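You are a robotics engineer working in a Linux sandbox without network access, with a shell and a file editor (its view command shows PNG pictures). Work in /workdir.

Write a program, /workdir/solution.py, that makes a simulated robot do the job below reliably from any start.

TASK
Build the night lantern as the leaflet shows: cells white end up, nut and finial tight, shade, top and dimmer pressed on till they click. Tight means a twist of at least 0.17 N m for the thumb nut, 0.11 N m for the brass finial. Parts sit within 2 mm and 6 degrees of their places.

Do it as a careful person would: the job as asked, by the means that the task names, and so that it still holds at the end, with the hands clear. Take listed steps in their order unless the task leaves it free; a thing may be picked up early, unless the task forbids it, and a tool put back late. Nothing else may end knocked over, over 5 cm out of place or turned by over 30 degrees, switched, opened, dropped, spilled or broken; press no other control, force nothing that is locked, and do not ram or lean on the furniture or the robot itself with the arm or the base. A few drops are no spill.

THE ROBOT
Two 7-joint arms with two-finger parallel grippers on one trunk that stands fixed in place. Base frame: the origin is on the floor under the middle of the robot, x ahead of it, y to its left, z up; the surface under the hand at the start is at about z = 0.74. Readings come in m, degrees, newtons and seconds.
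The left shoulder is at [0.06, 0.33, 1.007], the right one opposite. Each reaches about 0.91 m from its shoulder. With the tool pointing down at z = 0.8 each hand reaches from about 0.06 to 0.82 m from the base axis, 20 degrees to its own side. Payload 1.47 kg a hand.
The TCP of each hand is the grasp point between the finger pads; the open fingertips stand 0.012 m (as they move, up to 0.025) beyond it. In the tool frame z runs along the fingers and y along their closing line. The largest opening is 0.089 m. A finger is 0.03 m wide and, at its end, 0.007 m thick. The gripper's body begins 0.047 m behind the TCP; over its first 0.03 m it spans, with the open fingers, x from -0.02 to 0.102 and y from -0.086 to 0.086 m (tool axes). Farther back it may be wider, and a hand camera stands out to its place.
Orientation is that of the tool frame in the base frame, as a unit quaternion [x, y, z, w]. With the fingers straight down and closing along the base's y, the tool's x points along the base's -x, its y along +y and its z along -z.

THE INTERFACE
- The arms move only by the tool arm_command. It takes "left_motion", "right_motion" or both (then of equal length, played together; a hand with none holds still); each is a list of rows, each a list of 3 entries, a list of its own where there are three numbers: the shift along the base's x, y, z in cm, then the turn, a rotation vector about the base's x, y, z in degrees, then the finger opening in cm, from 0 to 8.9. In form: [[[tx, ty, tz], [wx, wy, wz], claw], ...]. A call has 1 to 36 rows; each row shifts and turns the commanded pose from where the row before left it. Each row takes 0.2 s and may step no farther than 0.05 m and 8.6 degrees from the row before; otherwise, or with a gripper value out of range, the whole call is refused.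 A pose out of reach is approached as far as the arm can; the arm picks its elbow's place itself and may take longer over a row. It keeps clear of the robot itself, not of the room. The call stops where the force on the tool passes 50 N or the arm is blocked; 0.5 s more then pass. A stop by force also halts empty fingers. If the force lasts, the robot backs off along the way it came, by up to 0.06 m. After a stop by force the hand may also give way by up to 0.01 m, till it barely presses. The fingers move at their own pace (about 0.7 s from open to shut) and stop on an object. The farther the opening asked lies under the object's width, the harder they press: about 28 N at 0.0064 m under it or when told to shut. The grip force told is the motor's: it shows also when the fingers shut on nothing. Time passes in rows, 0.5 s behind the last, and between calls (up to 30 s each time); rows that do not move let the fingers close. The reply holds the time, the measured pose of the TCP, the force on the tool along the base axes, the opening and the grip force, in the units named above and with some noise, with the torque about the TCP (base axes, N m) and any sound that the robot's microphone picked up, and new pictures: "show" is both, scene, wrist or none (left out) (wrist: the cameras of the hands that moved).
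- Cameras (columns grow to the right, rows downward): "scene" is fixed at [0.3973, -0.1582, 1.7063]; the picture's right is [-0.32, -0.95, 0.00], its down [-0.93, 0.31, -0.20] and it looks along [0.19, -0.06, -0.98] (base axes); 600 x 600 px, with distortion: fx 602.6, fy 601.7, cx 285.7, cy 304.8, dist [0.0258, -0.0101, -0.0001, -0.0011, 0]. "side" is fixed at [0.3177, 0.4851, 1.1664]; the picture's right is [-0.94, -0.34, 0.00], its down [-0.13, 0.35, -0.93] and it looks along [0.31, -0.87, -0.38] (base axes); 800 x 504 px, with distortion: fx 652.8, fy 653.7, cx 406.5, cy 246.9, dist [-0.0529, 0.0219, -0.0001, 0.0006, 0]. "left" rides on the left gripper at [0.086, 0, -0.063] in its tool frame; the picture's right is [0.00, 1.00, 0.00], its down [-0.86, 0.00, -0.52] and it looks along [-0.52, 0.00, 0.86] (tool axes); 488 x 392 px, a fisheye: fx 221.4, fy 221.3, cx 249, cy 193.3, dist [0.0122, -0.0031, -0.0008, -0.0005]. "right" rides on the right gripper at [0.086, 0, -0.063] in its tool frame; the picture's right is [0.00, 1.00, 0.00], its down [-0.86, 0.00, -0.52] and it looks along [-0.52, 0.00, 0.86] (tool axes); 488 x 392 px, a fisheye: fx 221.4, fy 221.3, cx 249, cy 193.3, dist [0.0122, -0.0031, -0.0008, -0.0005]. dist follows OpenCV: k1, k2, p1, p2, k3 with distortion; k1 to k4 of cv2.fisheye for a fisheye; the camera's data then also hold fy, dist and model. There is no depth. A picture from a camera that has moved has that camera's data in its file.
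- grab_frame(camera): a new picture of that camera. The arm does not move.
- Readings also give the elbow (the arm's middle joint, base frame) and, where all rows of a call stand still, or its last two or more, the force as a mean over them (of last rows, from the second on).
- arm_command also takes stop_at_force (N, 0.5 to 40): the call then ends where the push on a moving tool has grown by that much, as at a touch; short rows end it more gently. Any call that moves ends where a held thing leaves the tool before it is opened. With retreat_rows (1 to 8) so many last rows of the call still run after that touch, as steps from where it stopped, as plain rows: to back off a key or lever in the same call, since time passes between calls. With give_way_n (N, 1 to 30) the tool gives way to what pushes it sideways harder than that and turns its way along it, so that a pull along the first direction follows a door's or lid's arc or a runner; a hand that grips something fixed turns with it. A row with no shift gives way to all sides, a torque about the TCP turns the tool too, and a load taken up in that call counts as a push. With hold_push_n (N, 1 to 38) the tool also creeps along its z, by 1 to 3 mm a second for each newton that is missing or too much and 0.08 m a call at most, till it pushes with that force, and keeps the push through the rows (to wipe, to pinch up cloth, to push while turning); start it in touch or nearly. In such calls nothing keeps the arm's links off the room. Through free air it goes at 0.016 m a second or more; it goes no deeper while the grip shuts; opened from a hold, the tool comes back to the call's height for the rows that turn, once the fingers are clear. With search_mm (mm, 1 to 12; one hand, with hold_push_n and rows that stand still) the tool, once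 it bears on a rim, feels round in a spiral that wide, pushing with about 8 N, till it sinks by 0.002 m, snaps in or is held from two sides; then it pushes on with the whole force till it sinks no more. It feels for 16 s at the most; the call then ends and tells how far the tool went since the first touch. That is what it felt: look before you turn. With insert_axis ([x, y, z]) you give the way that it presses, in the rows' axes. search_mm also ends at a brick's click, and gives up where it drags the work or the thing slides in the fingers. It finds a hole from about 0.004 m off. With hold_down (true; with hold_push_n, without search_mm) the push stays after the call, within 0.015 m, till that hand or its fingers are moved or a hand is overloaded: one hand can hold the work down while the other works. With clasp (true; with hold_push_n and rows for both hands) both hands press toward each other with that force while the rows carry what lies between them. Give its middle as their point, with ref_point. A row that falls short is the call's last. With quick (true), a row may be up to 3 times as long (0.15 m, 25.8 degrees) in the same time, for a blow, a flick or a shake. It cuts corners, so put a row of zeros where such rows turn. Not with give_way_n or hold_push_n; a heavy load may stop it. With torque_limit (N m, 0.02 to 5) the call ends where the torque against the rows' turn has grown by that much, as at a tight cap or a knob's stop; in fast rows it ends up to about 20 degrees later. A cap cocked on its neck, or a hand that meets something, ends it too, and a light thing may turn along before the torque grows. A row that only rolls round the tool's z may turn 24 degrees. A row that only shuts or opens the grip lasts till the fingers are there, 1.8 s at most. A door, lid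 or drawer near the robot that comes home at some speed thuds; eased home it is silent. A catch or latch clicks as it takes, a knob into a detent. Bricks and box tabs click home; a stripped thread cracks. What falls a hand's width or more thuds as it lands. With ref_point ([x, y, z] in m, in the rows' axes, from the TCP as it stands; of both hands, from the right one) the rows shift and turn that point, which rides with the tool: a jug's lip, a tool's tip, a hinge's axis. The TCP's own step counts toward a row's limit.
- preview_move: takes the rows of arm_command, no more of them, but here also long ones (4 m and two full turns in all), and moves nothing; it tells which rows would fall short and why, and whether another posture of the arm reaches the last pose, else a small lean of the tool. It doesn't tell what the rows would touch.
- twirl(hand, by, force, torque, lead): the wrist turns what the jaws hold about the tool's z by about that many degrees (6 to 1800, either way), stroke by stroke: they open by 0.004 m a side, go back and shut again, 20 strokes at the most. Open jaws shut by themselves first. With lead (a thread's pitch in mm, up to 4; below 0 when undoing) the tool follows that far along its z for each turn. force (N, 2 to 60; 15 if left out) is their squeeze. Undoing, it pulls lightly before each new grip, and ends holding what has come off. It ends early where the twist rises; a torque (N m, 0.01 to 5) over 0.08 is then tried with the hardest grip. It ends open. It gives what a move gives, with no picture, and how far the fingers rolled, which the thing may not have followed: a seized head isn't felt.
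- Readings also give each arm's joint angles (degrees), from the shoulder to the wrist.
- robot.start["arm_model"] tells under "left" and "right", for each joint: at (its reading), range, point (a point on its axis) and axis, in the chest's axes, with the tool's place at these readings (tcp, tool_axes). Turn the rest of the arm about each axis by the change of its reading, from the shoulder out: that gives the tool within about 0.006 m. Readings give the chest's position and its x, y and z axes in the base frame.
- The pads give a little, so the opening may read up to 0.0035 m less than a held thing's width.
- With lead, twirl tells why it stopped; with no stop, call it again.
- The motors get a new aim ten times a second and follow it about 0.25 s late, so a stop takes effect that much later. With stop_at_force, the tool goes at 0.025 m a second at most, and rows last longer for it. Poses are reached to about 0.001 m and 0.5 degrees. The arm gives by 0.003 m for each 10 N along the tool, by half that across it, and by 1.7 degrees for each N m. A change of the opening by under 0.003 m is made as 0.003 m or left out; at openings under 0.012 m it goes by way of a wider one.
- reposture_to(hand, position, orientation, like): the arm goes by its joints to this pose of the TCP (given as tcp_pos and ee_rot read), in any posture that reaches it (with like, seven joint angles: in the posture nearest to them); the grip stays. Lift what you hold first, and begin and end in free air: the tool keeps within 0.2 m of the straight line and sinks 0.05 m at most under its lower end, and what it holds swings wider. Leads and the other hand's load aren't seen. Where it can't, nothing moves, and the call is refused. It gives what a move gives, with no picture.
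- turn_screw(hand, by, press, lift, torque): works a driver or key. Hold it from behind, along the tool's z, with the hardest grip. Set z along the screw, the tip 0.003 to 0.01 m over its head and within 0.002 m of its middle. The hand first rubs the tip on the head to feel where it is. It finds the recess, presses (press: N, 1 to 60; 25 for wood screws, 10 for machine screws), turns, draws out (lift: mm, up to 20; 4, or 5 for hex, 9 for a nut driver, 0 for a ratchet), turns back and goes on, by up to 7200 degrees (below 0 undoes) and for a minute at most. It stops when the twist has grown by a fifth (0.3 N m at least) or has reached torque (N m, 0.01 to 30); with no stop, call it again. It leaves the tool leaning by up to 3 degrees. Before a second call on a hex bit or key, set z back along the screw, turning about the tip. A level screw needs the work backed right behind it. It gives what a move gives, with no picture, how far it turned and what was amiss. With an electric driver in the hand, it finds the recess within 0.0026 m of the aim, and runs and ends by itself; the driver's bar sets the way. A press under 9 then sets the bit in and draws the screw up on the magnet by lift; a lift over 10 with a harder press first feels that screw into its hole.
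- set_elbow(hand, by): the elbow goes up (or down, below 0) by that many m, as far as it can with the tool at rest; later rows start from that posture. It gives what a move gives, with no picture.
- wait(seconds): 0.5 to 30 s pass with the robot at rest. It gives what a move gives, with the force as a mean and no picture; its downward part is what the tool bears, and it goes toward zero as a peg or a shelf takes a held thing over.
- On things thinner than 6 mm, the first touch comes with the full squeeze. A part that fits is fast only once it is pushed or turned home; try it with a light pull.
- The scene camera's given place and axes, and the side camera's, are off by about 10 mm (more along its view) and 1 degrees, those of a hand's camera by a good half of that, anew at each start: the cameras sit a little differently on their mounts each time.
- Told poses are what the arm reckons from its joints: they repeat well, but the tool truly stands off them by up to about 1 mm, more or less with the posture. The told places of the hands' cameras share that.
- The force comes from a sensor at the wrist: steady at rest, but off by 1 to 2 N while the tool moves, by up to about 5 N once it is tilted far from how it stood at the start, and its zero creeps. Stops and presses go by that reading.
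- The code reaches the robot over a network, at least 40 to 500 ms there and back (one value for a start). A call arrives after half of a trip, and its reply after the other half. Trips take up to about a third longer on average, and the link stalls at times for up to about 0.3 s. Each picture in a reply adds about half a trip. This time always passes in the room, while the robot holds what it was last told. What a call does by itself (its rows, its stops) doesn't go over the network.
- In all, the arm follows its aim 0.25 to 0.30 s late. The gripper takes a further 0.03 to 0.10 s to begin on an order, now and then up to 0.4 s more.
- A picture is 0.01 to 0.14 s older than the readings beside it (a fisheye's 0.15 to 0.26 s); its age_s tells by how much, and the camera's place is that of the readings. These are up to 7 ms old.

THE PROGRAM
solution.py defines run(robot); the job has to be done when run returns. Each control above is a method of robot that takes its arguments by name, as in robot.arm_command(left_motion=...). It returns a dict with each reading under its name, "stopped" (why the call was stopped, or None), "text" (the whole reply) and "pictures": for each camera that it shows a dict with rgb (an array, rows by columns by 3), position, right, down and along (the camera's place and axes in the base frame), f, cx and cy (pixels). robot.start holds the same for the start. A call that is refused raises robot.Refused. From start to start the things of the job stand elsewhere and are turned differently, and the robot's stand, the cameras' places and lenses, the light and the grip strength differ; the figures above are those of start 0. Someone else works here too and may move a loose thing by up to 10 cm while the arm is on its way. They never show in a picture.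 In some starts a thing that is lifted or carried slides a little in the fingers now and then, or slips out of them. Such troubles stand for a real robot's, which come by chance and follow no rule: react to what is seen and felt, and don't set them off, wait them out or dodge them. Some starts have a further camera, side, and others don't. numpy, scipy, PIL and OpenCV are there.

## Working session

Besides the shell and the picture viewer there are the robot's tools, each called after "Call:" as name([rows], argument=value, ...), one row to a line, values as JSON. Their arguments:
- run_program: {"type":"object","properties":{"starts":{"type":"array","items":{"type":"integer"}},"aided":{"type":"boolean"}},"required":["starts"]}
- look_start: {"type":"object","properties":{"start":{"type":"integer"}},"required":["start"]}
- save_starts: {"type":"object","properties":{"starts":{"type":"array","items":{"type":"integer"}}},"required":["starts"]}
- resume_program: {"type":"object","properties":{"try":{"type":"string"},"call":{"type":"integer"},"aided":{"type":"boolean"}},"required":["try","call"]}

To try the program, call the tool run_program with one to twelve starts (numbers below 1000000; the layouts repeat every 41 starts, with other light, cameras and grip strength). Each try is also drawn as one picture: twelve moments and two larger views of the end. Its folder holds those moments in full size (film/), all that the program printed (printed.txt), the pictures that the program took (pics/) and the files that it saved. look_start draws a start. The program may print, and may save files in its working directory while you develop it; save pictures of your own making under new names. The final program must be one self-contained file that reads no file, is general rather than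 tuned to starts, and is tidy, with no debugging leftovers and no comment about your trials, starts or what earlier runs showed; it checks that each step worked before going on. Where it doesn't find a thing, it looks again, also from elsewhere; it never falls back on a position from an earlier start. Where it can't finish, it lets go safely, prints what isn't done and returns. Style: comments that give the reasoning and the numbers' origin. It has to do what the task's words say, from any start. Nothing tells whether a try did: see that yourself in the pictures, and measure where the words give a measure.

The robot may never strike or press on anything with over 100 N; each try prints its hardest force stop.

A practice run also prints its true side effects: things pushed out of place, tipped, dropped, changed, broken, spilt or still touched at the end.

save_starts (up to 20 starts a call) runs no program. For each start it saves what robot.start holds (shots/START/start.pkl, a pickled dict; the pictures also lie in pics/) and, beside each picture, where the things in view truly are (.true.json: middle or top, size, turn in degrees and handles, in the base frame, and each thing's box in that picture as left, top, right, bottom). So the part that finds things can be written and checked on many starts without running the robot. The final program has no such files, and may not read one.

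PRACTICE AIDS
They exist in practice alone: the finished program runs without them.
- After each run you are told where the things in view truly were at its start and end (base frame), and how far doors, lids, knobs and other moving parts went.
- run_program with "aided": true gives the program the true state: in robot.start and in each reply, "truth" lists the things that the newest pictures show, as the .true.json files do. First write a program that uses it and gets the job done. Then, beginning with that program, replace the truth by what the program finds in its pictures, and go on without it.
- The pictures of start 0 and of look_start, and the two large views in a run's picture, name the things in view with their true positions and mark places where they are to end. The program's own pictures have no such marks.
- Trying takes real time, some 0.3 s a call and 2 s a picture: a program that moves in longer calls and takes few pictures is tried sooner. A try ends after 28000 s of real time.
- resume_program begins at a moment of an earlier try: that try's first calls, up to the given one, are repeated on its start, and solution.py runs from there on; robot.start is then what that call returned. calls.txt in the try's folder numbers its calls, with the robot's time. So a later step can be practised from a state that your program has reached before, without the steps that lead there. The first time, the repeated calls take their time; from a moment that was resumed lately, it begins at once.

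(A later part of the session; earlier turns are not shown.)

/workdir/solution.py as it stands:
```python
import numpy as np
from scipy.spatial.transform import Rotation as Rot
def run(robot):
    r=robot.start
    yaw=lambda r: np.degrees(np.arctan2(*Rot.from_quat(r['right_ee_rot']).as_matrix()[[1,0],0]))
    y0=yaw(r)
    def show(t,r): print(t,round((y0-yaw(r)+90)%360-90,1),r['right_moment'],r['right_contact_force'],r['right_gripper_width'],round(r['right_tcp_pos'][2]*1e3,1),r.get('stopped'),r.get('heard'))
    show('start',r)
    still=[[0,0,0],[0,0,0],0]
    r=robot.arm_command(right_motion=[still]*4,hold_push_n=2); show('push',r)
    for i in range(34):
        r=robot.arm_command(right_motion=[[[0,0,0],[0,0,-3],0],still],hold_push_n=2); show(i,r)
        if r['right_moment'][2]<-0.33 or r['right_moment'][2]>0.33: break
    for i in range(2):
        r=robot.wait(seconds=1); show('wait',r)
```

```bash
cd /workdir; cat src/h_arm* src/i_motion*
```

```text
OPEN = 0.089


def tool_axes(side, lean=0.0):
    """The tool pointing down with its camera at the bearing `side`; a lean raises the camera."""
    c, s = np.cos(np.radians(lean)), np.sin(np.radians(lean))
    x, z = heading(side) * c + UP * s, heading(side) * s - UP * c
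    return np.c_[x, np.cross(z, x), z]


def box_skin(low, high, spacing):
    """Points on the faces of a box."""
    lines = [np.linspace(a, b, 2 + int((b - a) / spacing)) for a, b in zip(low, high)]
    points = np.stack(np.meshgrid(*lines), -1).reshape(-1, 3)
    return points[(np.isclose(points, low) | np.isclose(points, high)).any(1)]


_skins = {}


def hand_skin(opening):
    """Points all over the gripper, in the tool frame."""
    key = round(opening / MM)
    if key not in _skins:
        wide = max(0.055, opening / 2 + 0.042)  # the links: 86 mm as told when open
        body = [((-0.020, -wide, -0.085), (0.020, wide, -0.047)),
                ((-0.060, -0.052, -0.150), (0.040, 0.052, -0.085)),  # housing
                ((0.066, -0.018, -0.082), (0.102, 0.018, -0.047)),  # camera
                ((0.020, -0.008, -0.120), (0.080, 0.008, -0.070))]  # its bracket
        _skins[key] = np.vstack([box_skin(*b, 5 * MM) for b in finger_boxes(opening)] + [box_skin(*b, 9 * MM) for b in body])
    return _skins[key]


class Kinematics:
    """An arm's joints, from the model that the robot tells."""

    def __init__(self, start, hand):
        model, chest = start["arm_model"][hand], np.array(start["chest position"])
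        self.inward = 1 if hand == "right" else -1  # along y; the arms mirror each other
        self.at = np.array(model["at"])
        self.range = np.array(model["range"])
        self.points, self.axes = np.array(model["point"]) + chest, unit(np.array(model["axis"]))
        self.tcp, self.tool = np.array(model["tcp"]) + chest, np.array(model["tool_axes"]).T
        self.shoulder = self.points[0]

    def forward(self, joints):
        """The joints' points and axes, and the tool's position and axes."""
        rotation, shift = np.eye(3), np.zeros(3)
        points, axes = np.empty((7, 3)), np.empty((7, 3))
        for i, change in enumerate(np.radians(joints - self.at)):
            points[i], axes[i] = rotation @ self.points[i] + shift, rotation @ self.axes[i]
            step = turn(axes[i] * change)
            rotation, shift = step @ rotation, step @ (shift - points[i]) + points[i]
        return points, axes, rotation @ self.tcp + shift, rotation @ self.tool

    def swivel(self, points):
        """Degrees that the elbow leans inward, about the line from shoulder to wrist."""
        line, elbow = unit(points[4] - points[0]), points[3] - points[0]
        up = unit(UP - line * line[2])
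        return self.inward * np.degrees(np.arctan2(elbow @ np.cross(up, line), elbow @ up))

    def step(self, joints, position, rotation):
        """Jacobian and pose error at these joints."""
        points, axes, tcp, tool = self.forward(joints)
        jacobian = np.vstack([np.cross(axes, tcp - points).T, axes.T])
        return jacobian, np.r_[position - tcp, cv2.Rodrigues(rotation @ tool.T)[0].ravel()], points, axes

    def solve(self, position, rotation, swivel):
        """Joints for a pose with the elbow at `swivel`, or None."""
        if np.linalg.norm(position - 0.25 * rotation[:, 2] - self.shoulder) > 0.73:
            return None  # the wrist, 0.25 m behind the TCP, is beyond the stretched arm's 0.73 m
        toward = self.inward * bearing(position - self.points[0])
        # A typical posture for a tool that points down, turned toward the place.
        joints = np.array([toward - 2.2 * swivel, -45, 2.2 * swivel, 90, swivel, 70, 0.0])
        if abs(swivel) < 60:
            joints[[0, 2]] = toward - np.sign(swivel) * 110, np.sign(swivel) * 110
        _, axes, _, tool = self.forward(joints)
        joints[6] = np.degrees(np.arctan2(np.cross(tool[:, 0], rotation[:, 0]) @ axes[6], tool[:, 0] @ rotation[:, 0]))
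        for _ in range(25):
            jacobian, error, points, axes = self.step(joints, position, rotation)
            now = self.swivel(points)
            error = np.r_[error, np.radians(swivel - now)]
            if np.abs(error).max() < 1e-4:
                break
            row = np.zeros(7)
            for i in range(4):  # only the first four joints move elbow and wrist
                moved = points.copy()
                moved[i + 1:] += np.cross(axes[i], points[i + 1:] - points[i]) * 1e-4
                row[i] = np.radians(self.swivel(moved) - now) / 1e-4
            jacobian = np.vstack([jacobian, row])
            change = np.linalg.solve(jacobian.T @ jacobian + 1e-5 * np.eye(7), jacobian.T @ error)
            joints = joints + np.degrees(change) * min(1, 0.5 / np.abs(change).max())
        else:
            return None
        if joints[1] > 0:  # the shoulder gives the same elbow in two ways; changing over takes a wide swing
            joints = joints * [1, -1, 1, 1, 1, 1, 1] + [180, 0, 180, 0, 0, 0, 0]
        return wrap(joints) if self.within(wrap(joints)) else None

    def within(self, joints, margin=10):
        # The elbow is straight at 21 degrees, and within 12 of that it hardly moves the hand;
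        # folded beyond 162 the robot refuses the pose.
        return bool((joints > self.range[:, 0] + margin).all() and (joints < self.range[:, 1] - margin).all()
                    and 33 < joints[3] < 162)

    def follow(self, joints, position, rotation, count=8):
        """The postures along a straight move: the arm takes the least turn of its joints."""
        _, _, start, tool = self.forward(joints)
        swing, path = rotvec_of(rotation @ tool.T), []
        for s in np.linspace(0, 1, count + 1)[1:]:
            for _ in range(3):
                jacobian, error, _, _ = self.step(joints, start + s * (position - start), turn(s * swing) @ tool)
                joints = joints + np.degrees(jacobian.T @ np.linalg.solve(jacobian @ jacobian.T + 1e-4 * np.eye(6), error))
            path.append(joints)
        return path

    def balls(self, joints):
        """Centres and radii of balls that cover the links, as pictures of the arm show them.

        The elbow's housing ends 0.135 m outward of its joint, the wrist's 0.125 m."""
        points, axes, tcp, tool = self.forward(joints)
        shoulder, elbow, wrist = points[0], points[3], points[4]
        out4, out6 = -self.inward * axes[3], -self.inward * axes[5]
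        along = axes[4] * np.sign(axes[4] @ (wrist - elbow))
        flange = tcp - tool[:, 2] * 0.17
        chains = [(0.060, [shoulder, points[2]]),
                  (0.050, [elbow - 0.04 * out4, elbow + 0.09 * out4, wrist - 0.22 * along, wrist - 0.15 * along]),
                  (0.036, [wrist - 0.15 * along, wrist - 0.08 * along + 0.085 * out6, wrist + 0.09 * out6]),
                  (0.046, [wrist + 0.075 * out6, wrist - 0.01 * out6, tcp - tool[:, 2] * 0.255, flange])]
        centres = [np.vstack([np.linspace(a, b, 4) for a, b in zip(c, c[1:])]) for _, c in chains]
        return np.vstack(centres), np.concatenate([np.full(len(c), r) for c, (r, _) in zip(centres, chains)])



class Trouble(Exception):
    """A step did not go as planned."""


class NoWay(Trouble):
    """The arm has no way to a pose; it has touched nothing."""


class Astray(Trouble):
    """A part is not where it was last seen or held."""


class Dropped(Astray):
    """A part has slipped out of the fingers."""


SWIVELS = (50, 62, 38, 74, 26, 10)  # elbow leans to try: inward keeps it off the wall
CARRY_MARGIN = 0.018  # room kept all round on the way from place to place


class Arm:
    """One arm: its readings, its moves, and the check that they touch nothing."""

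    def __init__(self, robot, hand, room):
        self.robot, self.hand, self.room = robot, hand, room
        self.model = Kinematics(robot.start, hand)
        self.mount = np.zeros(6)
        self.other = None
        self.load = None  # what the fingers hold, as a thing in the tool frame
        self.load_width = 0.0
        self.asked = OPEN
        self.clicks = 0  # snap fits heard to take, less those heard to let go again
        self.retries = 0  # a step that is tried again is tried in another way
        self.read(robot.start)
        # The arm follows its aim in steps of 1 mm and half a degree. Moves are reckoned from
        # the aim, not from the reading, or these errors would add up.
        self.aim, self.aim_axes = self.position, self.axes

    def read(self, reply):
        def value(name):
            return np.array(reply[f"{self.hand}_{name}"], float)
        self.position, self.axes = value("tcp_pos"), Rotation.from_quat(value("ee_rot")).as_matrix()
        self.joints, self.force = value("joint angles"), value("contact_force")
        self.opening = float(value("gripper_width"))

    def call(self, control, **arguments):
        try:
            reply = getattr(self.robot, control)(**arguments)
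        except self.robot.Refused as refusal:
            raise NoWay(f"the {self.hand} arm refused a move: {refusal}")
        self.read(reply)
        heard = reply.get("heard") or ""
        self.clicks += heard.count("snap") - heard.count("pop")
        if self.load is not None and self.opening < self.load_width - 6 * MM:
            name, self.load = self.load.name, None
            self.aim, self.aim_axes = self.position, self.axes
            raise Dropped(f"the {name} slipped out of the fingers")
        return reply

    @property
    def side(self):
        return bearing(self.axes[:, 0])

    def carried(self):
        """The load where it is in the room."""
        return Thing(self.load.name, self.position + self.axes @ self.load.position, self.axes @ self.load.rotation, self.load.shape)

    def take_as_load(self, thing):
        self.load = Thing(thing.name, (thing.position - self.position) @ self.axes, self.axes.T @ thing.rotation, thing.shape)
        self.load_width = self.opening

    def sides(self):
        """Bearings for the camera, those that need the least turn of the wrist first."""
        return sorted(range(0, 360, 15), key=lambda side: self.wrist_turn(side + 100 * self.retries))

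    def wrist_turn(self, side):
        return abs((side - 147) % 360 - (self.side - 147) % 360)  # the wrist's stop lies near 147 degrees

    # Straight moves

    def rows(self, shift=np.zeros(3), swing=np.zeros(3), step=0.04, still=0, **options):
        """Shift (m) and turn (rad) in equal rows, then stand for `still` rows."""
        count = int(np.ceil(max(np.linalg.norm(shift) / step, np.linalg.norm(swing) / 0.14)))
        rows = [[(shift * 100 / count).tolist(), np.degrees(swing / count).tolist(), self.asked * 100] for _ in range(count)]
        rows += [[[0, 0, 0], [0, 0, 0], self.asked * 100]] * max(still, 0 if rows else 1)
        for first in range(0, len(rows), 36):
            reply = self.call("arm_command", **{f"{self.hand}_motion": rows[first:first + 36]}, **options)
            if reply["stopped"]:
                break
        if not reply["stopped"] and "hold_push_n" not in options:
            self.aim, self.aim_axes = self.aim + shift, turn(swing) @ self.aim_axes
            if np.linalg.norm(self.aim - self.position) > 2.5 * MM:  # a push before had left the true aim elsewhere
                self.aim = self.position
        elif "stop_at_force" in options and not swing.any():  # the aim stays on the line
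            self.aim = self.aim + unit(shift) * (unit(shift) @ (self.position - self.aim))
        else:
            self.aim, self.aim_axes = self.position, self.axes
        return reply

    def move(self, position, axes=None, **options):
        swing = np.zeros(3) if axes is None else rotvec_of(axes @ self.aim_axes.T)
        return self.rows(position - self.aim, swing * (np.linalg.norm(swing) > 1e-6), **options)

    def go(self, position, axes=None, **options):
        """A straight move through free air."""
        stopped = self.move(position, axes, **options)["stopped"]
        if stopped:
            raise Trouble(f"the {self.hand} arm was stopped: {stopped}")

    def roll(self, degrees, step=22.5, **options):
        """Turn about the tool's own z, clockwise as seen from behind; returns the reply and the turn made."""
        count, before = int(np.ceil(abs(degrees) / step)), self.axes
        row = [[0, 0, 0], (self.aim_axes[:, 2] * degrees / count).tolist(), self.asked * 100]
        reply = self.call("arm_command", **{f"{self.hand}_motion": [row] * count}, **options)
        self.aim, self.aim_axes = self.position, self.axes
        return reply, degrees / 2 + wrap(bearing(before.T @ self.axes[:, 0]) - degrees / 2)

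    def grip(self, opening):
        self.asked = float(np.clip(opening, 0, OPEN))
        return self.rows()

    def spread(self, opening):
        """Open the empty fingers in the air, a step away from the wall if they need the room."""
        lack = self.room.wall + 0.01 - (hand_skin(opening) @ self.axes[1]).min() - self.position[1]
        if lack > 0:
            self.go(self.aim + [0, lack + 2 * MM, 0])
        if opening != self.asked:
            self.grip(opening)

    def look(self):
        """A picture from the hand at rest; the still row outlasts the camera's delay."""
        return self.view_in(self.rows(show="wrist"))

    def view_in(self, reply):
        return View(reply["pictures"][self.hand], self.mount, (self.position, self.axes, self.opening))

    # Room to move

    def skin(self, opening):
        """Points on the hand and its load, and in their middle, so that no post is left to stand up inside them."""
        points = [hand_skin(opening), [0, 0, tip_reach(opening)]]
        return np.vstack(points if self.load is None else points + [self.load.position, self.load.placed(self.load.shape.skin)])

    def lack(self, skin):
        """How much higher these points have to be for travel."""
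        return CARRY_MARGIN - min(self.room.headroom(skin, CARRY_MARGIN), skin[:, 2].min() - TABLE_Z - self.room.tallest)

    def above(self, position, axes, opening):
        """The lowest place straight above a pose from which the hand can travel."""
        return position + UP * max(0, self.lack(self.skin(opening) @ axes.T + position) + 2 * MM)

    def spare(self, joints, opening, margin, without=()):
        """How much more than the margin the arm at these joints has to spare (m)."""
        _, _, position, axes = self.model.forward(joints)
        skin = self.skin(opening) @ axes.T + position
        centres, radii = self.model.balls(joints)
        links = max(margin, 0.02)  # the links' forms are known less well than the hand's
        gaps = [-self.lack(skin) if margin >= CARRY_MARGIN else self.room.headroom(skin, margin, without),
                self.room.headroom(centres - UP * radii[:, None], 0.05, without) - links,
                skin[:, 1].min() - self.room.wall - margin,
                (centres[:, 1] - radii).min() - self.room.wall - links]
        others, sizes = self.other.model.balls(self.other.joints)
        others, sizes = np.vstack([others, self.other.position - self.other.axes[:, 2] * 0.06]), np.r_[sizes, 0.11]
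        mine, radii = np.vstack([centres, position - axes[:, 2] * 0.06]), np.r_[radii, 0.11]
        gaps.append((np.linalg.norm(mine[:, None] - others, axis=-1) - sizes - radii[:, None]).min() - links)
        return min(gaps)

    def postures(self, position, axes, swivels=SWIVELS):
        for swivel in swivels:
            joints = self.model.solve(position, axes, swivel)
            if joints is not None:
                yield joints

    def posture(self, position, axes, margin=CARRY_MARGIN):
        """Joints for a pose with room to spare, or None."""
        return next((q for q in self.postures(position, axes) if self.spare(q, self.asked, margin) >= 0), None)

    def way_down(self, poses, opening, without=(), lift=0.0):
        """The first of the (position, axes) poses that the hand can sink to from above with the most room.

        Returns its number in the list, the place above it (by `lift` at least) and the joints there."""
        hand = [hand_skin(opening) @ axes.T + position for position, axes in poses]
        postures = {}
        for margin in (0.012, 0.008, 0.004):
            for i, (position, axes) in enumerate(poses):
                if self.room.headroom(hand[i], margin, without) < 0 or hand[i][:, 1].min() < self.room.wall + margin:
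                    continue
                top = self.above(position + UP * lift, axes, opening)
                if i not in postures:
                    postures[i] = [(q, self.model.follow(q, position, axes, count=4)[-1]) for q in self.postures(top, axes)]
                for high, low in postures[i]:
                    if self.model.within(low) and min(self.spare(q, opening, margin, without) for q in (high, low)) >= 0:
                        return i, top, high
        raise NoWay("the hand has no room to get down there")

    def roll_room(self, way, opening, without):
        """How far the hand can roll from here in one way (1 or -1), in degrees."""
        joints, degrees = self.joints, 0.0
        while degrees < 315:
            joints = self.model.follow(joints, self.position, self.axes @ about_z(way * (degrees + 22.5)), count=2)[-1]
            if not self.model.within(joints) or self.spare(joints, opening, 0.008, without) < 0:
                break
            degrees += 22.5
        return degrees

    def rise(self):
        """Straight up to the height for travel."""
        for _ in range(2):  # the first move after a push falls short
            top = self.above(self.aim, self.aim_axes, max(self.asked, self.opening))
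            if top[2] > self.aim[2] + 2.5 * MM:
                self.go(top)

    def route(self, goal):
        """Postures through which the arm gets to the goal by turning its joints evenly."""
        def spare(joints):
            return self.spare(joints, max(self.asked, self.opening), CARRY_MARGIN)

        def free(a, b):
            count = 2 + int(np.abs(b - a).max() / 3)
            least = min(0, spare(a), spare(b)) - 1 * MM  # a tight end may be left the way it lies
            return all(spare(q) >= least for q in np.linspace(a, b, count + 1)[1:-1])

        if free(self.joints, goal):
            return [goal]
        ends = [self.model.forward(q)[2:] for q in (self.joints, goal)]
        random = np.random.default_rng(self.retries)
        from_here, to_goal = [], []
        for attempt in range(150):
            # Ways by one or two places in between, at first close to the direct one.
            position, axes = ends[attempt % 2]
            spread = min(0.2, 0.03 + 0.003 * attempt)
            position = position + random.uniform(0, 0.6) * (ends[1 - attempt % 2][0] - position)
            position = position + random.uniform([-1, -0.4 * self.model.inward, 0], [0.4, self.model.inward, 1]) * spread
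            via = self.posture(position, tool_axes(bearing(axes[:, 0]) + random.uniform(-600, 600) * spread))
            if via is None:
                continue
            first, last = free(self.joints, via), free(via, goal)
            if first and last:
                return [via, goal]
            for a, b in [(via, q) for q in to_goal[-4:] if first] + [(q, via) for q in from_here[-4:] if last]:
                if free(a, b):
                    return [a, b, goal]
            from_here += [via] * first
            to_goal += [via] * last
        raise NoWay(f"no free way for the {self.hand} arm")

    def travel(self, position, axes, joints=None):
        """Go to a pose by the joints: rows would let the elbow drift toward the wall."""
        joints = self.posture(position, axes) if joints is None else joints
        if joints is None:
            raise NoWay(f"the {self.hand} hand has no room at {position.round(3)}")
        route = self.route(joints)
        poses = [self.model.forward(q)[2:] for q in route[:-1]] + [(position, axes)]
        for q, (place, tool) in zip(route, poses):
            reply = self.call("reposture_to", hand=self.hand, position=place.tolist(),
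                              orientation=Rotation.from_matrix(tool).as_quat().tolist(), like=q.tolist())
            self.aim, self.aim_axes = (self.position, self.axes) if reply["stopped"] else (place, tool)
            if reply["stopped"]:
                raise Trouble(f"the {self.hand} arm was stopped: {reply['stopped']}")
```

```bash
cd /workdir; cat src/j_survey* src/k_handle*
```

```text
CAMERA = np.array([0.086, 0.0, -0.063])  # the hand camera in the tool frame, as told
PLAIN_FOOT = Shape(SHAPES["foot"].solids[0])  # without pin and sockets, while its turn is unknown
SEEN = 0.15  # edge contrast of a part that is there: a good fit gives 0.25 to 0.55, bare mat about 0


class Scout:
    """Takes the right hand's camera round the table and keeps the room's map up to date."""

    def __init__(self, arm, first_views):
        self.arm, self.room = arm, arm.room
        self.first_views = first_views
        self.lantern = []  # the foot and what has been put on it
        self.search = None  # the last tour's colour maps
        self.measured = None  # where the foot stood when its turn was last measured
        self.fallen = set()  # the names of parts that have slipped out of the fingers
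        self.room.chart(first_views, doubt=0.015)

    @property
    def foot(self):
        return self.lantern[0]

    @property
    def loose(self):
        return [t for t in self.room.things if t not in self.lantern]

    @property
    def occluders(self):
        return self.room.things + ([self.arm.carried()] if self.arm.load else [])

    def view_from(self, eye, sides, lean=0.0):
        """A picture from `eye` or, where the arm has no room there, from higher up and nearer to the middle."""
        arm = self.arm
        for retreat in np.arange(0, 0.2, 0.015):
            for side in sides:
                axes = tool_axes(side, lean)
                position = eye + retreat * (unit((self.room.middle - eye) * [1, 1, 0]) + UP * 0.6) - axes @ CAMERA
                top = arm.above(position, axes, max(arm.asked, arm.opening))
                joints = arm.posture(top, axes) if top[2] - position[2] < self.room.tallest else None
                if joints is not None:
                    try:
                        arm.travel(top, axes, joints)
                        return arm.look()
                    except NoWay:
                        continue
        raise NoWay(f"the camera cannot get near {eye.round(2)}")

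    def overhead(self, point, side):
        """A picture from straight above: there an error in height does not shift what is seen."""
        return self.view_from(point + UP * 0.115, side + np.array([0, 45, -45, 90, -90, 180]))

    def tour(self, spread):
        """Pictures from all round the kit, looking inward: each spot shows in three or more."""
        middle, views = self.room.middle, []
        self.arm.spread(OPEN)  # shut fingers would hide the middle of each picture
        for side in sorted((180, 225, 270, 315, 0, 45, 90, 118), key=lambda s: (s - 147) % 360, reverse=0 < self.arm.side < 147):
            way = heading(side) / np.abs(heading(side)).max() ** 0.5
            try:
                views.append(self.view_from(middle + way * [0.15, 0.21, 0] * spread + UP * 0.25, [side], lean=15))
            except NoWay:
                continue
            if not self.lantern:  # the first map grows as the hand goes
                self.room.chart(self.first_views + views, doubt=0.015)
        return views

    def survey(self, names, spread=1.0):
        """Find the lantern and the named loose parts."""
        room, views, first = self.room, self.tour(spread), self.measured is None
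        search = Search(room, views)
        marks = [thing for name in ("foot", "barrel", "filter") for thing, _ in search.peaks(name, 1)]
        if not marks or marks[0].name != "foot":
            raise Astray("the foot is not to be seen")
        foot = marks[0]
        foot.shape = PLAIN_FOOT
        if first:
            for slack in (0.02, 0.008, 0):  # the camera's told place is off by up to 15 mm
                calibrate(views, marks, slack)
        snap(foot, views, slides(8 * MM))
        refine(foot, views)
        self.lantern = self.lantern or [Thing("foot", foot.position)]
        self.shift_lantern(foot.position, self.foot.rotation)
        room.chart(views)
        self.search = Search(room, views)
        # From afar, a part that has fallen upside down would pass for a standing one.
        parts = [p for p in self.search.parts(names, self.lantern) if p.name not in self.fallen
                 or any(t.name == p.name and t.tilt < 5 and np.linalg.norm(t.position - p.position) < 5 * MM for t in self.loose)]
        room.explain(self.lantern + parts)
        if room.foreign is None and len(parts) == len(names):
            room.foreign = room.heights(6 * MM, without=room.things + room.unsure) > 0
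        if first or np.linalg.norm(foot.position - self.measured) > 3 * MM:
            self.measure_foot(views, fit_camera=first)

    def examine(self, name, spot, axis=UP):
        """Look at a spot from three sides; returns the merit of the part's best fit there, and that fit.

        The hand stays back from the spot, on the robot's side, or its shadow would fall on it."""
        away = bearing(spot - self.arm.model.shoulder)
        self.arm.spread(OPEN)
        views = [self.view_from(spot - heading(side) * 0.06 + UP * 0.17, side + np.array([0, 25, -25]), lean=25)
                 for side in sorted(away + np.array([-100, 0, 100]), key=self.arm.wrist_turn)]
        merit, part = best_rest(name, spot, views, self.room.things, axis)
        note("examine", name, part.middle / MM, part.tilt, bearing(part.axis), merit)
        return merit, part

    def hunt(self, name, spots, axis=UP):
        """Find a part that the tour did not show standing, or that was let go with its axis at a slant."""
        fits = []
        for spot in spots:
            try:
                fits.append(self.examine(name, spot, axis))
            except NoWay:
                continue
            if fits[-1][0] > 0.15:  # the part scores 0.16 to 0.4, other things 0.02
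                break
        merit, part = max(fits, key=lambda fit: fit[0], default=(0, None))
        if merit < 0.1:
            raise Astray(f"the {name} is not to be seen")
        self.room.explain(self.room.things + [part])
        return part

    def shift_lantern(self, position, rotation):
        """Take the foot to be at this pose, with all that is on it."""
        was = self.foot.copy()
        for part in self.lantern:
            part.position = position + rotation @ was.local(part.position)
            part.rotation = rotation @ was.rotation.T @ part.rotation

    def measure_foot(self, views=(), fit_camera=False):
        """Find how the foot is turned. Looks from three sides also pin down the camera's mount."""
        foot = Thing("foot", self.foot.position, shape=PLAIN_FOOT)
        above = foot.position + UP * max(t.position[2] + t.shape.height - TABLE_Z - 0.04 for t in self.lantern)
        close = [self.overhead(above, side) for side in sorted((210, 330, 90), key=self.arm.wrist_turn)]
        views, on_axis = list(views) + close, [t for t in self.lantern[1:] if t.name not in ("cell", "dimmer")]
        snap(foot, views, slides(3 * MM), self.lantern[1:])
        refine(foot, views, ON_TABLE, self.lantern[1:])
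        contrasts = [outline.contrast(disc_of(3)).max() for outline in outlines_of(foot, close, self.lantern[1:])]
        note("foot seen", contrasts)
        if min(contrasts, default=0) < SEEN:
            raise Astray("the foot is not where it was")
        # The sockets tell the turn but for a third of a circle, and the pin tells which third.
        marks = [("pin", PIN * MM + UP * 0.016)] + [("socket", at * MM + UP * 0.0352) for at in SOCKETS]
        marks += [(t.name, self.foot.local(t.position)) for t in self.lantern[1:] if t not in on_axis]

        def match(degrees):
            turned = (Thing(name, foot.position + about_z(degrees) @ at) for name, at in marks)
            return sum(outline.contrast(disc_of(1.5)).max() / (3 if mark.name in ("socket", "cell") else 1)
                       for mark in turned for outline in outlines_of(mark, close, on_axis))
        foot = Thing("foot", foot.position, about_z(max(range(0, 360, 2), key=match)))
        for _ in range(3 * fit_camera):
            calibrate(views, [foot] + self.loose)
        refine(foot, views, ON_TABLE_TURNING, self.lantern[1:])
        note("foot", foot.position / MM, bearing(foot.rotation[:, 0]))
        self.shift_lantern(foot.position, foot.rotation)
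        self.measured = foot.position

    def sight(self, thing, side, point=None):
        """Measure a thing's place anew from above it; returns the picture."""
        point = np.r_[thing.middle[:2], thing.placed(thing.shape.skin)[:, 2].max()] if point is None else point
        for other_side in (side, side + 100):  # from one side the hand's shadow may drown it
            view, trial = self.overhead(point, other_side), thing.copy()
            others = [t for t in self.occluders if t is not thing]
            snap(trial, [view], slides(5 * MM), others)
            contrast = refine(trial, [view], ON_TABLE_TURNING, others)
            note("sight", thing.name, (trial.position - thing.position)[:2] / MM, contrast)
            if contrast > SEEN:
                if thing is self.foot:
                    self.shift_lantern(trial.position, trial.rotation)
                thing.position, thing.rotation = trial.position, trial.rotation
                return view
        raise Astray(f"the {thing.name} is not where it was")

    def easy(self, places):
        """Where the upright hand can work turned any way, at any height of the lantern (from the arm's model)."""
        reach = np.linalg.norm((places - self.arm.model.shoulder)[..., :2], axis=-1)
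        return (reach > 0.32) & (reach < 0.645) & (places[..., 1] > self.room.wall + 0.135)

    def free_spots(self, radius, near):
        """Bare places in easy reach for a thing of this radius: the nearest ones with a finger's room round them."""
        room = self.room
        bare = cv2.distanceTransform(np.uint8(room.heights(0) == 0), cv2.DIST_L2, 5) * room.CELL - radius
        grid = room.grid()
        usable = self.easy(grid) & (bare > 0.01) & (grid[..., 0] > room.front + radius + 0.03)
        spots, costs = grid[usable], (np.linalg.norm(grid - near, axis=-1) + 10 * np.maximum(0, 0.03 - bare))[usable]
        while len(spots):
            best = spots[np.argmin(costs)]
            yield best
            apart = np.linalg.norm(spots - best, axis=1) > 0.03
            spots, costs = spots[apart], costs[apart]

    def is_bare(self, spot, radius, side):
        """Look whether nothing has been put on a spot."""
        view = self.overhead(spot + UP * 0.04, side)
        points = spot + np.c_[disc_of(radius / (2 * MM)) * 2 * MM, np.zeros(len(disc_of(radius / (2 * MM))))]
        points = points[view.shows(points, self.occluders)]
        coloured = (view.sample(view.tints, view.pixels(points)).max(1) > 0.6).sum() if len(points) else 0
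        note("bare", len(points), coloured)
        return coloured < 15  # a cell's end covers 40 of these points


FINGER_ROOM = 0.012  # the fingers open this much wider than the part that they go round
RELEASE = 0.008  # and this much to let go of it


class Handler:
    """Picks parts up, watches them in the fingers and sets them down."""

    def __init__(self, arm, scout):
        self.arm, self.scout, self.room = arm, scout, arm.room

    @staticmethod
    def grasp(thing, side, lean=0.0, offset=0.0):
        """The tool's pose that has the part's axis 4 mm behind the fingertips and `offset` along the tool's x."""
        fit, axes = FITS[thing.name], tool_axes(side, lean)
        point, (sine, cosine) = thing.placed(UP * (fit.tips + 0.004)), np.abs(axes[2, [0, 2]])
        room = point[2] - TABLE_Z - 0.002 - 0.004 * cosine  # the fingers stay 2 mm off the table
        if lean:  # they take a low part near their low corner
            offset = -np.sign(lean) * np.clip(0.015 - room / sine, 0, 0.011)
        lift = max(0, (0.015 - abs(offset)) * sine - room)
        return point + UP * lift - axes @ [offset, 0, tip_reach(fit.width) - 0.004], axes

    @staticmethod
    def opening_for(thing):
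        return FINGER_ROOM + (2 * thing.shape.radius if thing.tilt > 5 else FITS[thing.name].width)

    def has_room(self, thing):
        """Whether the upright hand would fit round a standing part."""
        skin, poses = hand_skin(self.opening_for(thing)), (self.grasp(thing, side) for side in range(0, 360, 30))
        return any(self.room.headroom(skin @ axes.T + position, 0.012) >= 0 for position, axes in poses)

    def plan_grasp(self, thing, leans, offset):
        for lean in leans:
            sides = self.arm.sides()
            if 5 < thing.tilt < 175:  # across its axis, and so that leaning the other way raises it
                sides = [bearing(thing.axis) + 180 * (lean > 0)]
            poses = [self.grasp(thing, side, lean, offset) for side in sides]
            try:
                i, top, joints = self.arm.way_down(poses, self.opening_for(thing), [thing], self.room.tallest + CARRY_MARGIN + 2 * MM)
                return sides[i], lean, top, joints
            except NoWay:
                continue
        raise NoWay(f"the hand cannot get at the {thing.name}")

    def pick(self, thing, leans=(0,), offset=0.0):
        arm = self.arm
        side, lean, _, _ = self.plan_grasp(thing, leans, offset)
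        arm.spread(self.opening_for(thing))
        self.scout.sight(thing, side)
        side, lean, top, joints = self.plan_grasp(thing, leans, offset)
        position, axes = self.grasp(thing, side, lean, offset)
        arm.travel(top, axes, joints)
        self.take(thing, position)
        arm.rise()

    def take(self, thing, position):
        """Sink to a position with the fingers round the thing, and close them."""
        arm = self.arm
        if arm.move(position, stop_at_force=4)["stopped"]:
            if arm.force[1] > 2:  # a push from the wall's side
                self.room.nearer += 4 * MM
            raise Astray(f"the fingers met something at the {thing.name}")
        self.close_on(thing)

    def close_on(self, thing):
        arm = self.arm
        arm.grip(0)
        note("grip", thing.name, round(arm.side), round(angle_between(arm.axes[:, 2], -UP) / 5) * 5, arm.opening / MM)
        if not FITS[thing.name].width - 4 * MM < arm.opening < 2 * thing.shape.radius + 2 * MM:  # the pads give by up to 3.5 mm
            raise Astray(f"the fingers did not close on the {thing.name}")
        # They have pushed it to their middle.
        thing.position = thing.position - arm.axes[:, 1] * ((thing.position - arm.position) @ arm.axes[:, 1])
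        self.room.things = [t for t in self.room.things if t is not thing]
        arm.take_as_load(thing)

    def check_slide(self):
        """Look whether the load has slid along the fingers, and take that into its pose."""
        arm, view = self.arm, self.arm.look()
        way = np.r_[arm.axes[:, 2], 0, 0, 0][None]  # one picture cannot tell this from a slide across
        near, far = arm.carried(), arm.carried()
        snap(far, [view], np.arange(-18, 19)[:, None] * MM * way, self.room.things)
        contrasts = [refine(thing, [view], way, self.room.things) for thing in (near, far)]
        # Another edge behind it must not be taken for it, nor grain for the black dimmer.
        seen = far if contrasts[1] > max(0.2, 1.25 * contrasts[0]) else near
        slide = (seen.position - arm.carried().position) @ arm.axes[:, 2]
        note("in hand", slide / MM, contrasts)
        if abs(slide) > 1.5 * MM:  # the fit's own scatter
            arm.load.position[2] += slide

    def let_go(self):
        """Open the fingers and return the part where it was held."""
        arm = self.arm
        if arm.force[2] > 2:  # or the hand would spring down
            arm.rows(still=5, hold_push_n=1)
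        thing, arm.load = arm.carried(), None
        arm.grip(arm.load_width + RELEASE)
        arm.aim, arm.aim_axes = arm.position, arm.axes
        self.room.things.append(thing)
        return thing

    def set_down(self, near):
        """Put the load on a bare spot in easy reach, as upright as the hand can lean."""
        arm, scout = self.arm, self.scout
        radius, axis = arm.load.shape.radius, arm.load.axis
        upright = np.degrees(np.arctan2(axis[0], -axis[2]))  # the lean at which it would stand
        leans = [lean for lean in np.linspace(upright, 0, 1 + int(abs(upright) / 8)) if -41 < lean < 66]
        spots = (spot for spot in scout.free_spots(radius, near) if self.has_room(Thing(arm.load.name, spot)))
        for lean, spot in product(leans, islice(spots, 10)):
            try:
                (_, axes), _, _ = self.plan_set_down(spot, lean)
                if scout.is_bare(spot, radius + 0.01, bearing(axes[:, 0])):
                    self.check_slide()
                    (position, axes), top, joints = self.plan_set_down(spot, lean)
                    arm.travel(top, axes, joints)
                    break
            except NoWay:
                continue
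        else:
            raise NoWay(f"no place to set the {arm.load.name} down")
        if not arm.move(position + UP * 0.004, stop_at_force=3)["stopped"]:
            arm.move(position - UP * 0.016, step=1.5 * MM, stop_at_force=3)
        thing = self.let_go()
        fall = thing.position[2] - TABLE_Z
        note("set down", thing.name, lean, thing.tilt, fall / MM)
        settled = thing.name == "foot" or thing.tilt < 5 and fall < 5 * MM
        if settled:
            thing.position[2], thing.rotation = TABLE_Z, about_z(bearing(thing.rotation[:, 0]))
        if thing.name == "foot":
            scout.lantern = [thing]
        arm.rise()
        if thing.name == "foot":
            scout.measure_foot()
        if settled:
            return thing
        self.room.things.remove(thing)
        return scout.hunt(thing.name, [np.r_[thing.middle[:2], TABLE_Z]], thing.axis)

    def plan_set_down(self, spot, lean):
        """The pose in which the load, or a leaning finger first, is about to touch the table, and the way to it."""
        arm, axes = self.arm, tool_axes(0, lean)
        lowest = (arm.skin(arm.load_width) @ axes[2]).min()
        if (arm.load.placed(arm.load.shape.skin) @ axes[2]).min() - lowest > 0.018:
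            raise NoWay("it would fall too far")
        poses = []
        for side in arm.sides():
            axes = tool_axes(side, lean)
            poses.append((np.r_[(spot - axes @ arm.load.middle)[:2], TABLE_Z + MM - lowest], axes))
        i, top, joints = arm.way_down(poses, arm.load_width + RELEASE)
        return poses[i], top, joints

    def bring_closer(self, thing):
        """Move a part that the upright hand cannot take or work on, leaning the hand as little as will do."""
        self.pick(thing, leans=(0, 15, -15, 25, -25, 35, -35, 50))
        return self.set_down(thing.position)

    def stand_up(self, thing):
        """Take a fallen part with the hand leaning one way, and put it down leaning the other."""
        self.pick(thing, leans=(-35, 60, -25, 50, -15, 35, 0, 15))
        return self.set_down(thing.position)
```

```bash
cd /workdir; cat src/l_build*; cat dev/build.py dev/logger.py dev/devtail.py
```

```text
# Where to try when a part lands on a rim, in the tool's x and y (mm). The parts have 0.55 to
# 1 mm of play; the fingers centre them along y, so x comes first.
PECKS = [(0, 0), (0.8, 0), (-0.8, 0), (0, 0.8), (0, -0.8), (1.3, 0.7), (-1.3, -0.7), (1.3, -0.7), (-1.3, 0.7)]
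TIGHT = {"nut": 0.17, "finial": 0.11}  # N m, as the task gives them
PITCH, TURNS = 1 * MM, 6  # of both threads
LOOSE = ("lower", "let fall")  # parts that only lie in their places
PATIENCE = 10  # troubles in a row with one part before the job is given up


class Builder:
    """Puts the lantern together with the right hand."""

    def __init__(self, robot):
        self.room = Room()
        self.arm, self.left = Arm(robot, "right", self.room), Arm(robot, "left", self.room)
        self.arm.other, self.left.other = self.left, self.arm
        self.scout = Scout(self.arm, [arm.view_in(robot.start) for arm in (self.arm, self.left)])
        self.handler = Handler(self.arm, self.scout)
        self.done = 0  # steps of the leaflet
        self.offered = False  # whether the next part has been brought over its place

    @property
    def to_do(self):
        return [name for name, _ in STEPS[self.done:]]

    def missing(self, name):
        """Whether fewer such parts are known to be on the table than are still needed."""
        return sum(t.name == name for t in self.scout.loose) < self.to_do.count(name)

    def build(self):
        scout, room = self.scout, self.room
        self.left.travel(np.array([0.33, 0.42, 1.08]), tool_axes(270))  # out of the right arm's way
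        troubles, look_round = 0, True
        while self.to_do and troubles < PATIENCE:
            name, at = STEPS[self.done]
            self.arm.retries = troubles
            try:
                self.clear_hand()
                if look_round:
                    scout.survey(self.to_do, spread=(1.0, 1.0, 0.6, 1.25)[troubles % 4])
                    note("survey", len(scout.loose), len(self.to_do), self.arm.mount / MM)
                    look_round = False
                if len(scout.lantern) == 1 and not scout.easy(scout.foot.position):
                    self.handler.bring_closer(scout.foot)  # the hand could not work all round it there
                if not (self.offered and self.missing(name) and self.resume(name, at)):
                    self.mount(name, at)
                self.done, self.offered, troubles = self.done + 1, False, 0
                room.tallest = SHAPES["shade"].height + 3 * MM  # the foot is no longer a loose thing
            except Trouble as trouble:
                print(f"{name}: {trouble}")
                troubles += 1
                look_round = look_round or isinstance(trouble, Astray) or troubles % 3 == 0
                if isinstance(trouble, Dropped):
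                    scout.fallen.add(name)
                if self.offered:  # the part may be left on the lantern, as high as its rim
                    room.things = [t for t in room.things if t in scout.lantern or gap(t, scout.foot) > -0.01]
                    room.unsure = [Thing(name, scout.foot.placed(at * MM + UP * FITS[name].entry))]

    def clear_hand(self):
        """Get the hand empty and up to the height for travel, whatever it was doing."""
        arm = self.arm
        if arm.load is not None and arm.load.name != "foot" and gap(arm.carried(), self.scout.foot) < 0 and self.holds():
            self.room.things.remove(self.handler.let_go())  # pulling harder would lift the lantern
        if arm.load is None and arm.asked == 0:
            arm.grip(arm.opening + RELEASE)
        arm.rise()
        if arm.load is not None:
            self.handler.set_down(arm.position)

    def withdraw(self):
        """Leave the hand empty and well clear of everything."""
        arm = self.arm
        with suppress(Trouble):
            self.clear_hand()
        with suppress(Trouble):
            if arm.load is not None:  # no good place was found for it: put it down where it is
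                arm.rows(-UP * (self.height + 0.01), step=5 * MM, stop_at_force=3)
                self.handler.let_go()
                arm.rise()
        with suppress(Trouble):
            arm.travel(np.array([0.38, self.room.wall + 0.25, 1.05]), tool_axes(arm.side))

    def stances(self, name, at):
        """The (side, offset) pairs with which the fingers keep clear of what is on the lantern."""
        arm, foot = self.arm, self.scout.foot
        if name == "collar":  # the fingers end beside the dimmer, not on it
            pin = bearing(foot.rotation @ PIN)
            return [(side, 0.0) for side in arm.sides() if abs(wrap(side - pin, 180)) < 45]
        if FITS[name].finish == "screw":  # the last joint, which ends near 170 degrees, is wound back for a long turn
            wrists = {side: joints[6] for side in arm.sides() for joints in islice(arm.postures(foot.position + UP * 0.15, tool_axes(side)), 1)}
            return [(side, 0.0) for side in sorted(wrists, key=lambda side: abs(wrists[side] + 110 - 35 * (arm.retries % 3)))]
        if not at.any():
            return [(side, 0.0) for side in arm.sides()]
        # Cells and dimmer are held near the fingers' inner edge, away from the other cells and the barrel.
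        outward = bearing(foot.rotation @ at)
        offset, leeway = (7 * MM, (0, 8, -8)) if name == "cell" else (5 * MM, (0, 15, -15, 30, -30))
        return [(outward + flip + degrees, offset if flip else -offset) for flip in (0, 180) for degrees in leeway]

    def plan_stance(self, part, at, offset=None):
        """How the hand stands to hold the part at its place: side, offset, the place above and the joints there."""
        stances = [s for s in self.stances(part.name, at) if offset in (None, s[1])]
        poses = [Handler.grasp(part, side, offset=shift) for side, shift in stances]
        i, top, joints = self.arm.way_down(poses, FITS[part.name].width + FINGER_ROOM, self.scout.lantern + [part])
        return *stances[i], top, joints

    def seated(self, name, at):
        """The part where it belongs. What guides it may itself stand a little off the foot's axis."""
        fit, scout = FITS[name], self.scout
        guide = next(t for t in scout.lantern if t.name == fit.onto)
        return Thing(name, np.r_[guide.placed(at * MM)[:2], TABLE_Z + fit.seat])

    def sight_lantern(self, name, at, side):
        scout, fit = self.scout, FITS[name]
        view = scout.sight(scout.foot, side, scout.foot.placed(at * MM + UP * fit.entry))
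        guide = next(t for t in scout.lantern if t.name == fit.onto)
        if guide is not scout.foot:
            seen = guide.copy()
            contrast = refine(seen, [view], ON_TABLE, [t for t in scout.occluders if t is not guide])
            note("guide", (seen.position - guide.position)[:2] / MM, (seen.position - scout.foot.position)[:2] / MM, contrast)
            if contrast > SEEN:
                guide.position = seen.position
        return view

    def mount(self, name, at):
        """Fetch a part and put it on."""
        arm = self.arm
        note("MOUNT", name)
        self.offered, self.room.unsure = False, []
        _, offset, _, _ = self.plan_stance(self.seated(name, at), at)
        self.fetch(name, offset)
        side, _, _, _ = self.plan_stance(self.seated(name, at), at, offset)
        self.sight_lantern(name, at, side)
        seat = self.seated(name, at)
        side, _, top, joints = self.plan_stance(seat, at, offset)
        self.offered = True
        arm.travel(top, tool_axes(side), joints)
        self.enter(seat)
        self.finish(seat)

    def resume(self, name, at):
        """After a trouble the part may be on the lantern already; then finish it from there."""
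        arm, scout, fit = self.arm, self.scout, FITS[name]
        side = self.stances(name, at)[0][0]
        views = [self.sight_lantern(name, at, side)]
        seat = self.seated(name, at)
        top = seat.position + UP * (fit.entry - fit.seat + seat.shape.height)
        views += [scout.view_from(top + heading(s) * 0.08 + UP * 0.12, [s]) for s in (side, side + 110)]
        part = seat.copy()
        snap(part, views, np.arange(-2 * MM, fit.entry - fit.seat + 4 * MM, MM)[:, None] * np.eye(6)[2], scout.lantern)
        snap(part, views, slides(4 * MM), scout.lantern)
        contrast, share = refine(part, views, np.eye(6)[:5], scout.lantern), coat_share(part, views, scout.lantern)
        note("on lantern", name, (part.position - seat.position) / MM, part.tilt, contrast, share)
        self.room.unsure = []
        if contrast * share ** 0.5 < 0.13:  # the parts below it score up to 0.11
            return False
        if fit.finish in LOOSE and np.linalg.norm(part.position - seat.position) < 2.5 * MM:
            scout.lantern.append(seat)
            self.room.things.append(seat)
            return True
        self.room.things.append(part)
        side, offset, top, joints = self.plan_stance(part, at)
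        arm.spread(fit.width + FINGER_ROOM)
        arm.travel(top, tool_axes(side), joints)
        self.handler.take(part, Handler.grasp(part, side, offset=offset)[0])
        if not self.is_in(seat):
            raise Trouble("it lies on the rim")
        self.finish(seat)
        return True

    def finish(self, seat):
        """Take a part that has entered home, and let go of it."""
        arm, finish = self.arm, FITS[seat.name].finish
        {"lower": self.lower, "let fall": self.lower, "press": self.press, "screw": self.screw}[finish](seat)
        part = self.handler.let_go()
        part.position, part.rotation = seat.position, seat.rotation
        arm.rise()
        if finish in LOOSE:  # the others have clicked or got tight
            self.inspect(part)
        elif arm.clicks < self.clicks_due(seat):
            raise Trouble("a snap fit has sprung")
        self.scout.lantern.append(part)

    def fetch(self, name, offset):
        scout, handler = self.scout, self.handler
        if self.missing(name):
            part = scout.hunt(name, scout.search.blobs(name, 4))
        else:
            part = min((t for t in scout.loose if t.name == name), key=lambda t: np.linalg.norm(t.position - self.arm.model.shoulder))
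        for _ in range(4):  # from upside down it takes two turns, and it may topple again
            if part.tilt > 5:
                part = handler.stand_up(part)
                continue
            try:
                handler.plan_grasp(part, (0,), offset)
            except NoWay:
                part = handler.bring_closer(part)
            else:
                return handler.pick(part, offset=offset)
        raise Trouble("it cannot be taken upright")

    @property
    def height(self):
        """The load's underside above the table."""
        return self.arm.carried().position[2] - TABLE_Z

    def bring(self, point, **options):
        """Move the load's underside to a point."""
        return self.arm.move(point - self.arm.aim_axes @ self.arm.load.position, **options)

    def enter(self, seat):
        """Get the load past the rim that it has to clear."""
        arm, fit = self.arm, FITS[seat.name]
        self.handler.check_slide()
        if not fit.lowest < arm.load.position[2] - tip_reach(fit.width) < fit.highest:
            raise Trouble("it has slid in the fingers")
        entry, axes = seat.position + UP * (fit.entry - fit.seat), arm.aim_axes
        for x, y in PECKS:
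            place = entry + axes @ [x * MM, y * MM, 0]
            if self.bring(place + UP * 0.005, stop_at_force=3)["stopped"]:
                raise Trouble("it met something on the way down")
            if self.bring(place - UP * 0.005, step=1 * MM, stop_at_force=2.5)["stopped"]:
                if seat.name == "dimmer" and not self.is_in(seat):
                    arm.rows(still=6, hold_push_n=8, search_mm=3)  # this push would tip a wider or taller part in the fingers
                else:
                    arm.rows(still=3, hold_push_n=3)  # a chamfer may still draw it in
            note("peck", x, y, (arm.carried().position - entry) / MM, arm.force)
            if self.is_in(seat):
                return
            arm.go(arm.aim + UP * (fit.entry + 0.007 - self.height), axes)
        raise Trouble("it does not go in")

    def is_in(self, seat):
        """Whether the load has sunk past its rim or, if it has a thread, whether that holds."""
        fit = FITS[seat.name]
        if fit.finish != "screw":
            return self.height < fit.entry - 0.002
        self.stroke(seat, 165, hold_push_n=4, torque_limit=0.1)  # a thread that has only just caught comes off at a pull
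        return self.holds()

    def holds(self):
        """Whether the load resists a pull of 3.5 N; the foot weighs 8.6 N."""
        arm, before = self.arm, self.height
        for _ in range(20):  # the arm springs by 0.7 mm for each newton, and it may be pushing still
            arm.rows(UP * 1.5 * MM, still=2)
            if self.height > before + 2 * MM or arm.force[2] < -3.5:
                break
        note("pull", (self.height - before) / MM, self.height / MM, arm.force)
        return self.height < before + 2 * MM

    def lower(self, seat):
        arm, fit = self.arm, FITS[seat.name]
        # Over the collar's seat the palm would meet the post, so the collar falls the last 5 mm.
        end = fit.seat + 0.005 if fit.finish == "let fall" else fit.seat
        arm.rows(UP * (end - self.height - (0.003 if fit.finish == "lower" else 0)), step=3 * MM, stop_at_force=4)
        note("lowered", self.height / MM - end / MM, arm.force)
        if self.height > end + 0.006:  # less may be a slide in the fingers; the look afterwards tells
            raise Trouble("it stopped short of its seat")

    def clicks_due(self, seat):
        return sum(FITS[t.name].finish == "press" for t in self.scout.lantern + [seat])

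    def press(self, seat):
        """Push ever harder until every snap fit up to this part has clicked, also one that has sprung again."""
        arm, due = self.arm, self.clicks_due(seat)
        for force in (12, 18, 24, 30):
            if arm.clicks < due:
                arm.rows(still=6, hold_push_n=force)
                note("press", force, self.height / MM - FITS[seat.name].seat / MM, arm.force, arm.clicks)
        if arm.clicks < due and not self.holds():  # two clicks may have sounded as one
            raise Trouble("it did not click")
        arm.clicks = due

    def screw(self, seat):
        """Run it down in long strokes, then tighten it slowly while pressing the foot onto the table."""
        left, turned = min(self.height - FITS[seat.name].seat, TURNS * PITCH), 0.0
        while True:
            self.regrip(seat, max(0, left - PITCH * turned / 360))
            reply, degrees = self.stroke(seat, 315, hold_push_n=4, torque_limit=0.1)
            turned += degrees
            note("stroke", degrees, turned, self.height / MM, reply["right_moment"], reply["stopped"])
            if reply["stopped"]:
                break
            if turned > 1.5 * TURNS * 360:
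                raise Trouble("it turns without getting tight")
        for push in (14, 18, 22):
            self.regrip(seat, 0)
            reply, degrees = self.stroke(seat, 108, step=3, hold_push_n=push, torque_limit=1.5 * TIGHT[seat.name])
            note("tighten", degrees, self.height / MM, reply["right_moment"], reply["stopped"])
            if "torque" in (reply["stopped"] or ""):
                return
        raise Trouble("it does not get tight")

    def stroke(self, seat, most, **options):
        """Turn the load clockwise. The jolt of a thread catching can spring the shade, which would then turn along."""
        arm = self.arm
        self.press(seat)
        room = arm.roll_room(1, arm.load_width, self.scout.lantern)
        if not room:
            raise NoWay("the wrist has no room to turn")
        reply, degrees = arm.roll(min(most, room), **options)
        self.press(seat)
        return reply, degrees

    def regrip(self, seat, height):
        """Let go, turn the hand back and take hold again; steps of 45 degrees land on the nut's flats.

        The thread has drawn the hand toward its axis, so the hand stays over the place where it let go."""
        arm, part = self.arm, self.handler.let_go()
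        part.position[2], part.rotation = seat.position[2] + height, seat.rotation
        arm.go(*Handler.grasp(part, arm.side))
        back = arm.roll_room(-1, arm.asked, self.scout.lantern + [part]) // 45 * 45
        if back:
            arm.roll(-back)
            arm.go(*Handler.grasp(part, arm.side))
        self.handler.close_on(part)

    def inspect(self, part):
        """Look whether a part that has been let go lies in its place."""
        seen, view = part.copy(), self.arm.look()
        others = [t for t in self.room.things if t is not part]
        snap(seen, [view], np.arange(-4, 20)[:, None] * MM * np.eye(6)[2], others)
        contrast = refine(seen, [view], np.eye(6)[[2]], others)
        note("inspect", part.name, (seen.position - part.position)[2] / MM, contrast)
        if contrast < SEEN or seen.position[2] > part.position[2] + 3 * MM:
            raise Trouble("it does not lie in its place")


def run(robot):
    builder = Builder(robot)
    try:
        builder.build()
    except Trouble as trouble:
        print(trouble)
    finally:
        builder.withdraw()
    print(f"Not done: {', '.join(builder.to_do)}." if builder.to_do else "The lantern is built.")
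import sys,glob
files=sorted(glob.glob('/workdir/src/*.py'),key=lambda f:f.split('/')[-1].replace('c2','cz'))
upto=sys.argv[1]
files=[f for f in files if f.split('/')[-1][0]<=upto]
s=''.join(open(f).read() for f in files+sys.argv[2:])
open('/workdir/solution.py','w').write(s)
compile(s,'solution.py','exec'); print(len(s.splitlines()),'lines')


import pickle, traceback, time as _time
class Logged:
    """dev only: records calls and replies"""
    def __init__(self, robot):
        self._robot, self.start, self.Refused, self.log = robot, robot.start, robot.Refused, []
        self.truth = robot.start.get('truth'); self.last = robot.start
    def __getattr__(self, name):
        def call(**kw):
            try: r = getattr(self._robot, name)(**kw)
            except self.Refused as e:
                self.log.append((name, kw, str(e))); raise
            self.log.append((name, kw, r))
            if r.get('truth'): self.truth = r['truth']
            if 'time_s' in r: self.last = r
            return r
        return call
    def save(self):
        pickle.dump((self.start, self.log), open('log.pkl', 'wb'))

np.set_printoptions(precision=2,suppress=True,linewidth=200)
_R=[None]; _tags=[]
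def note(*a):
    r=_R[0]
    if r is None: return
    f=lambda x: round(float(x),2) if isinstance(x,(float,np.floating)) else [f(y) for y in x] if isinstance(x,(list,tuple)) else x[:40] if isinstance(x,str) else x
    _tags.append((' '.join(str(x) for x in a[:2] if isinstance(x,str)),len(r.log)))
    with open('notes.txt','a') as o: print(len(r.log),round(r.last['time_s']),*[f(x) for x in a],file=o)
_print=print
def print(*a,**k):
    if not k: note('PRINT',*[str(x)[i:i+40] for x in a for i in range(0,len(str(x)),40)])
    _print(*a,**k)
_run=run if 'run' in globals() else job
def run(robot):
    robot=_R[0]=Logged(robot)
    try: _run(robot)
    except Exception: traceback.print_exc(); open('notes.txt','a').write(traceback.format_exc())
    robot.save(); pickle.dump(_tags,open('tags.pkl','wb'))
```

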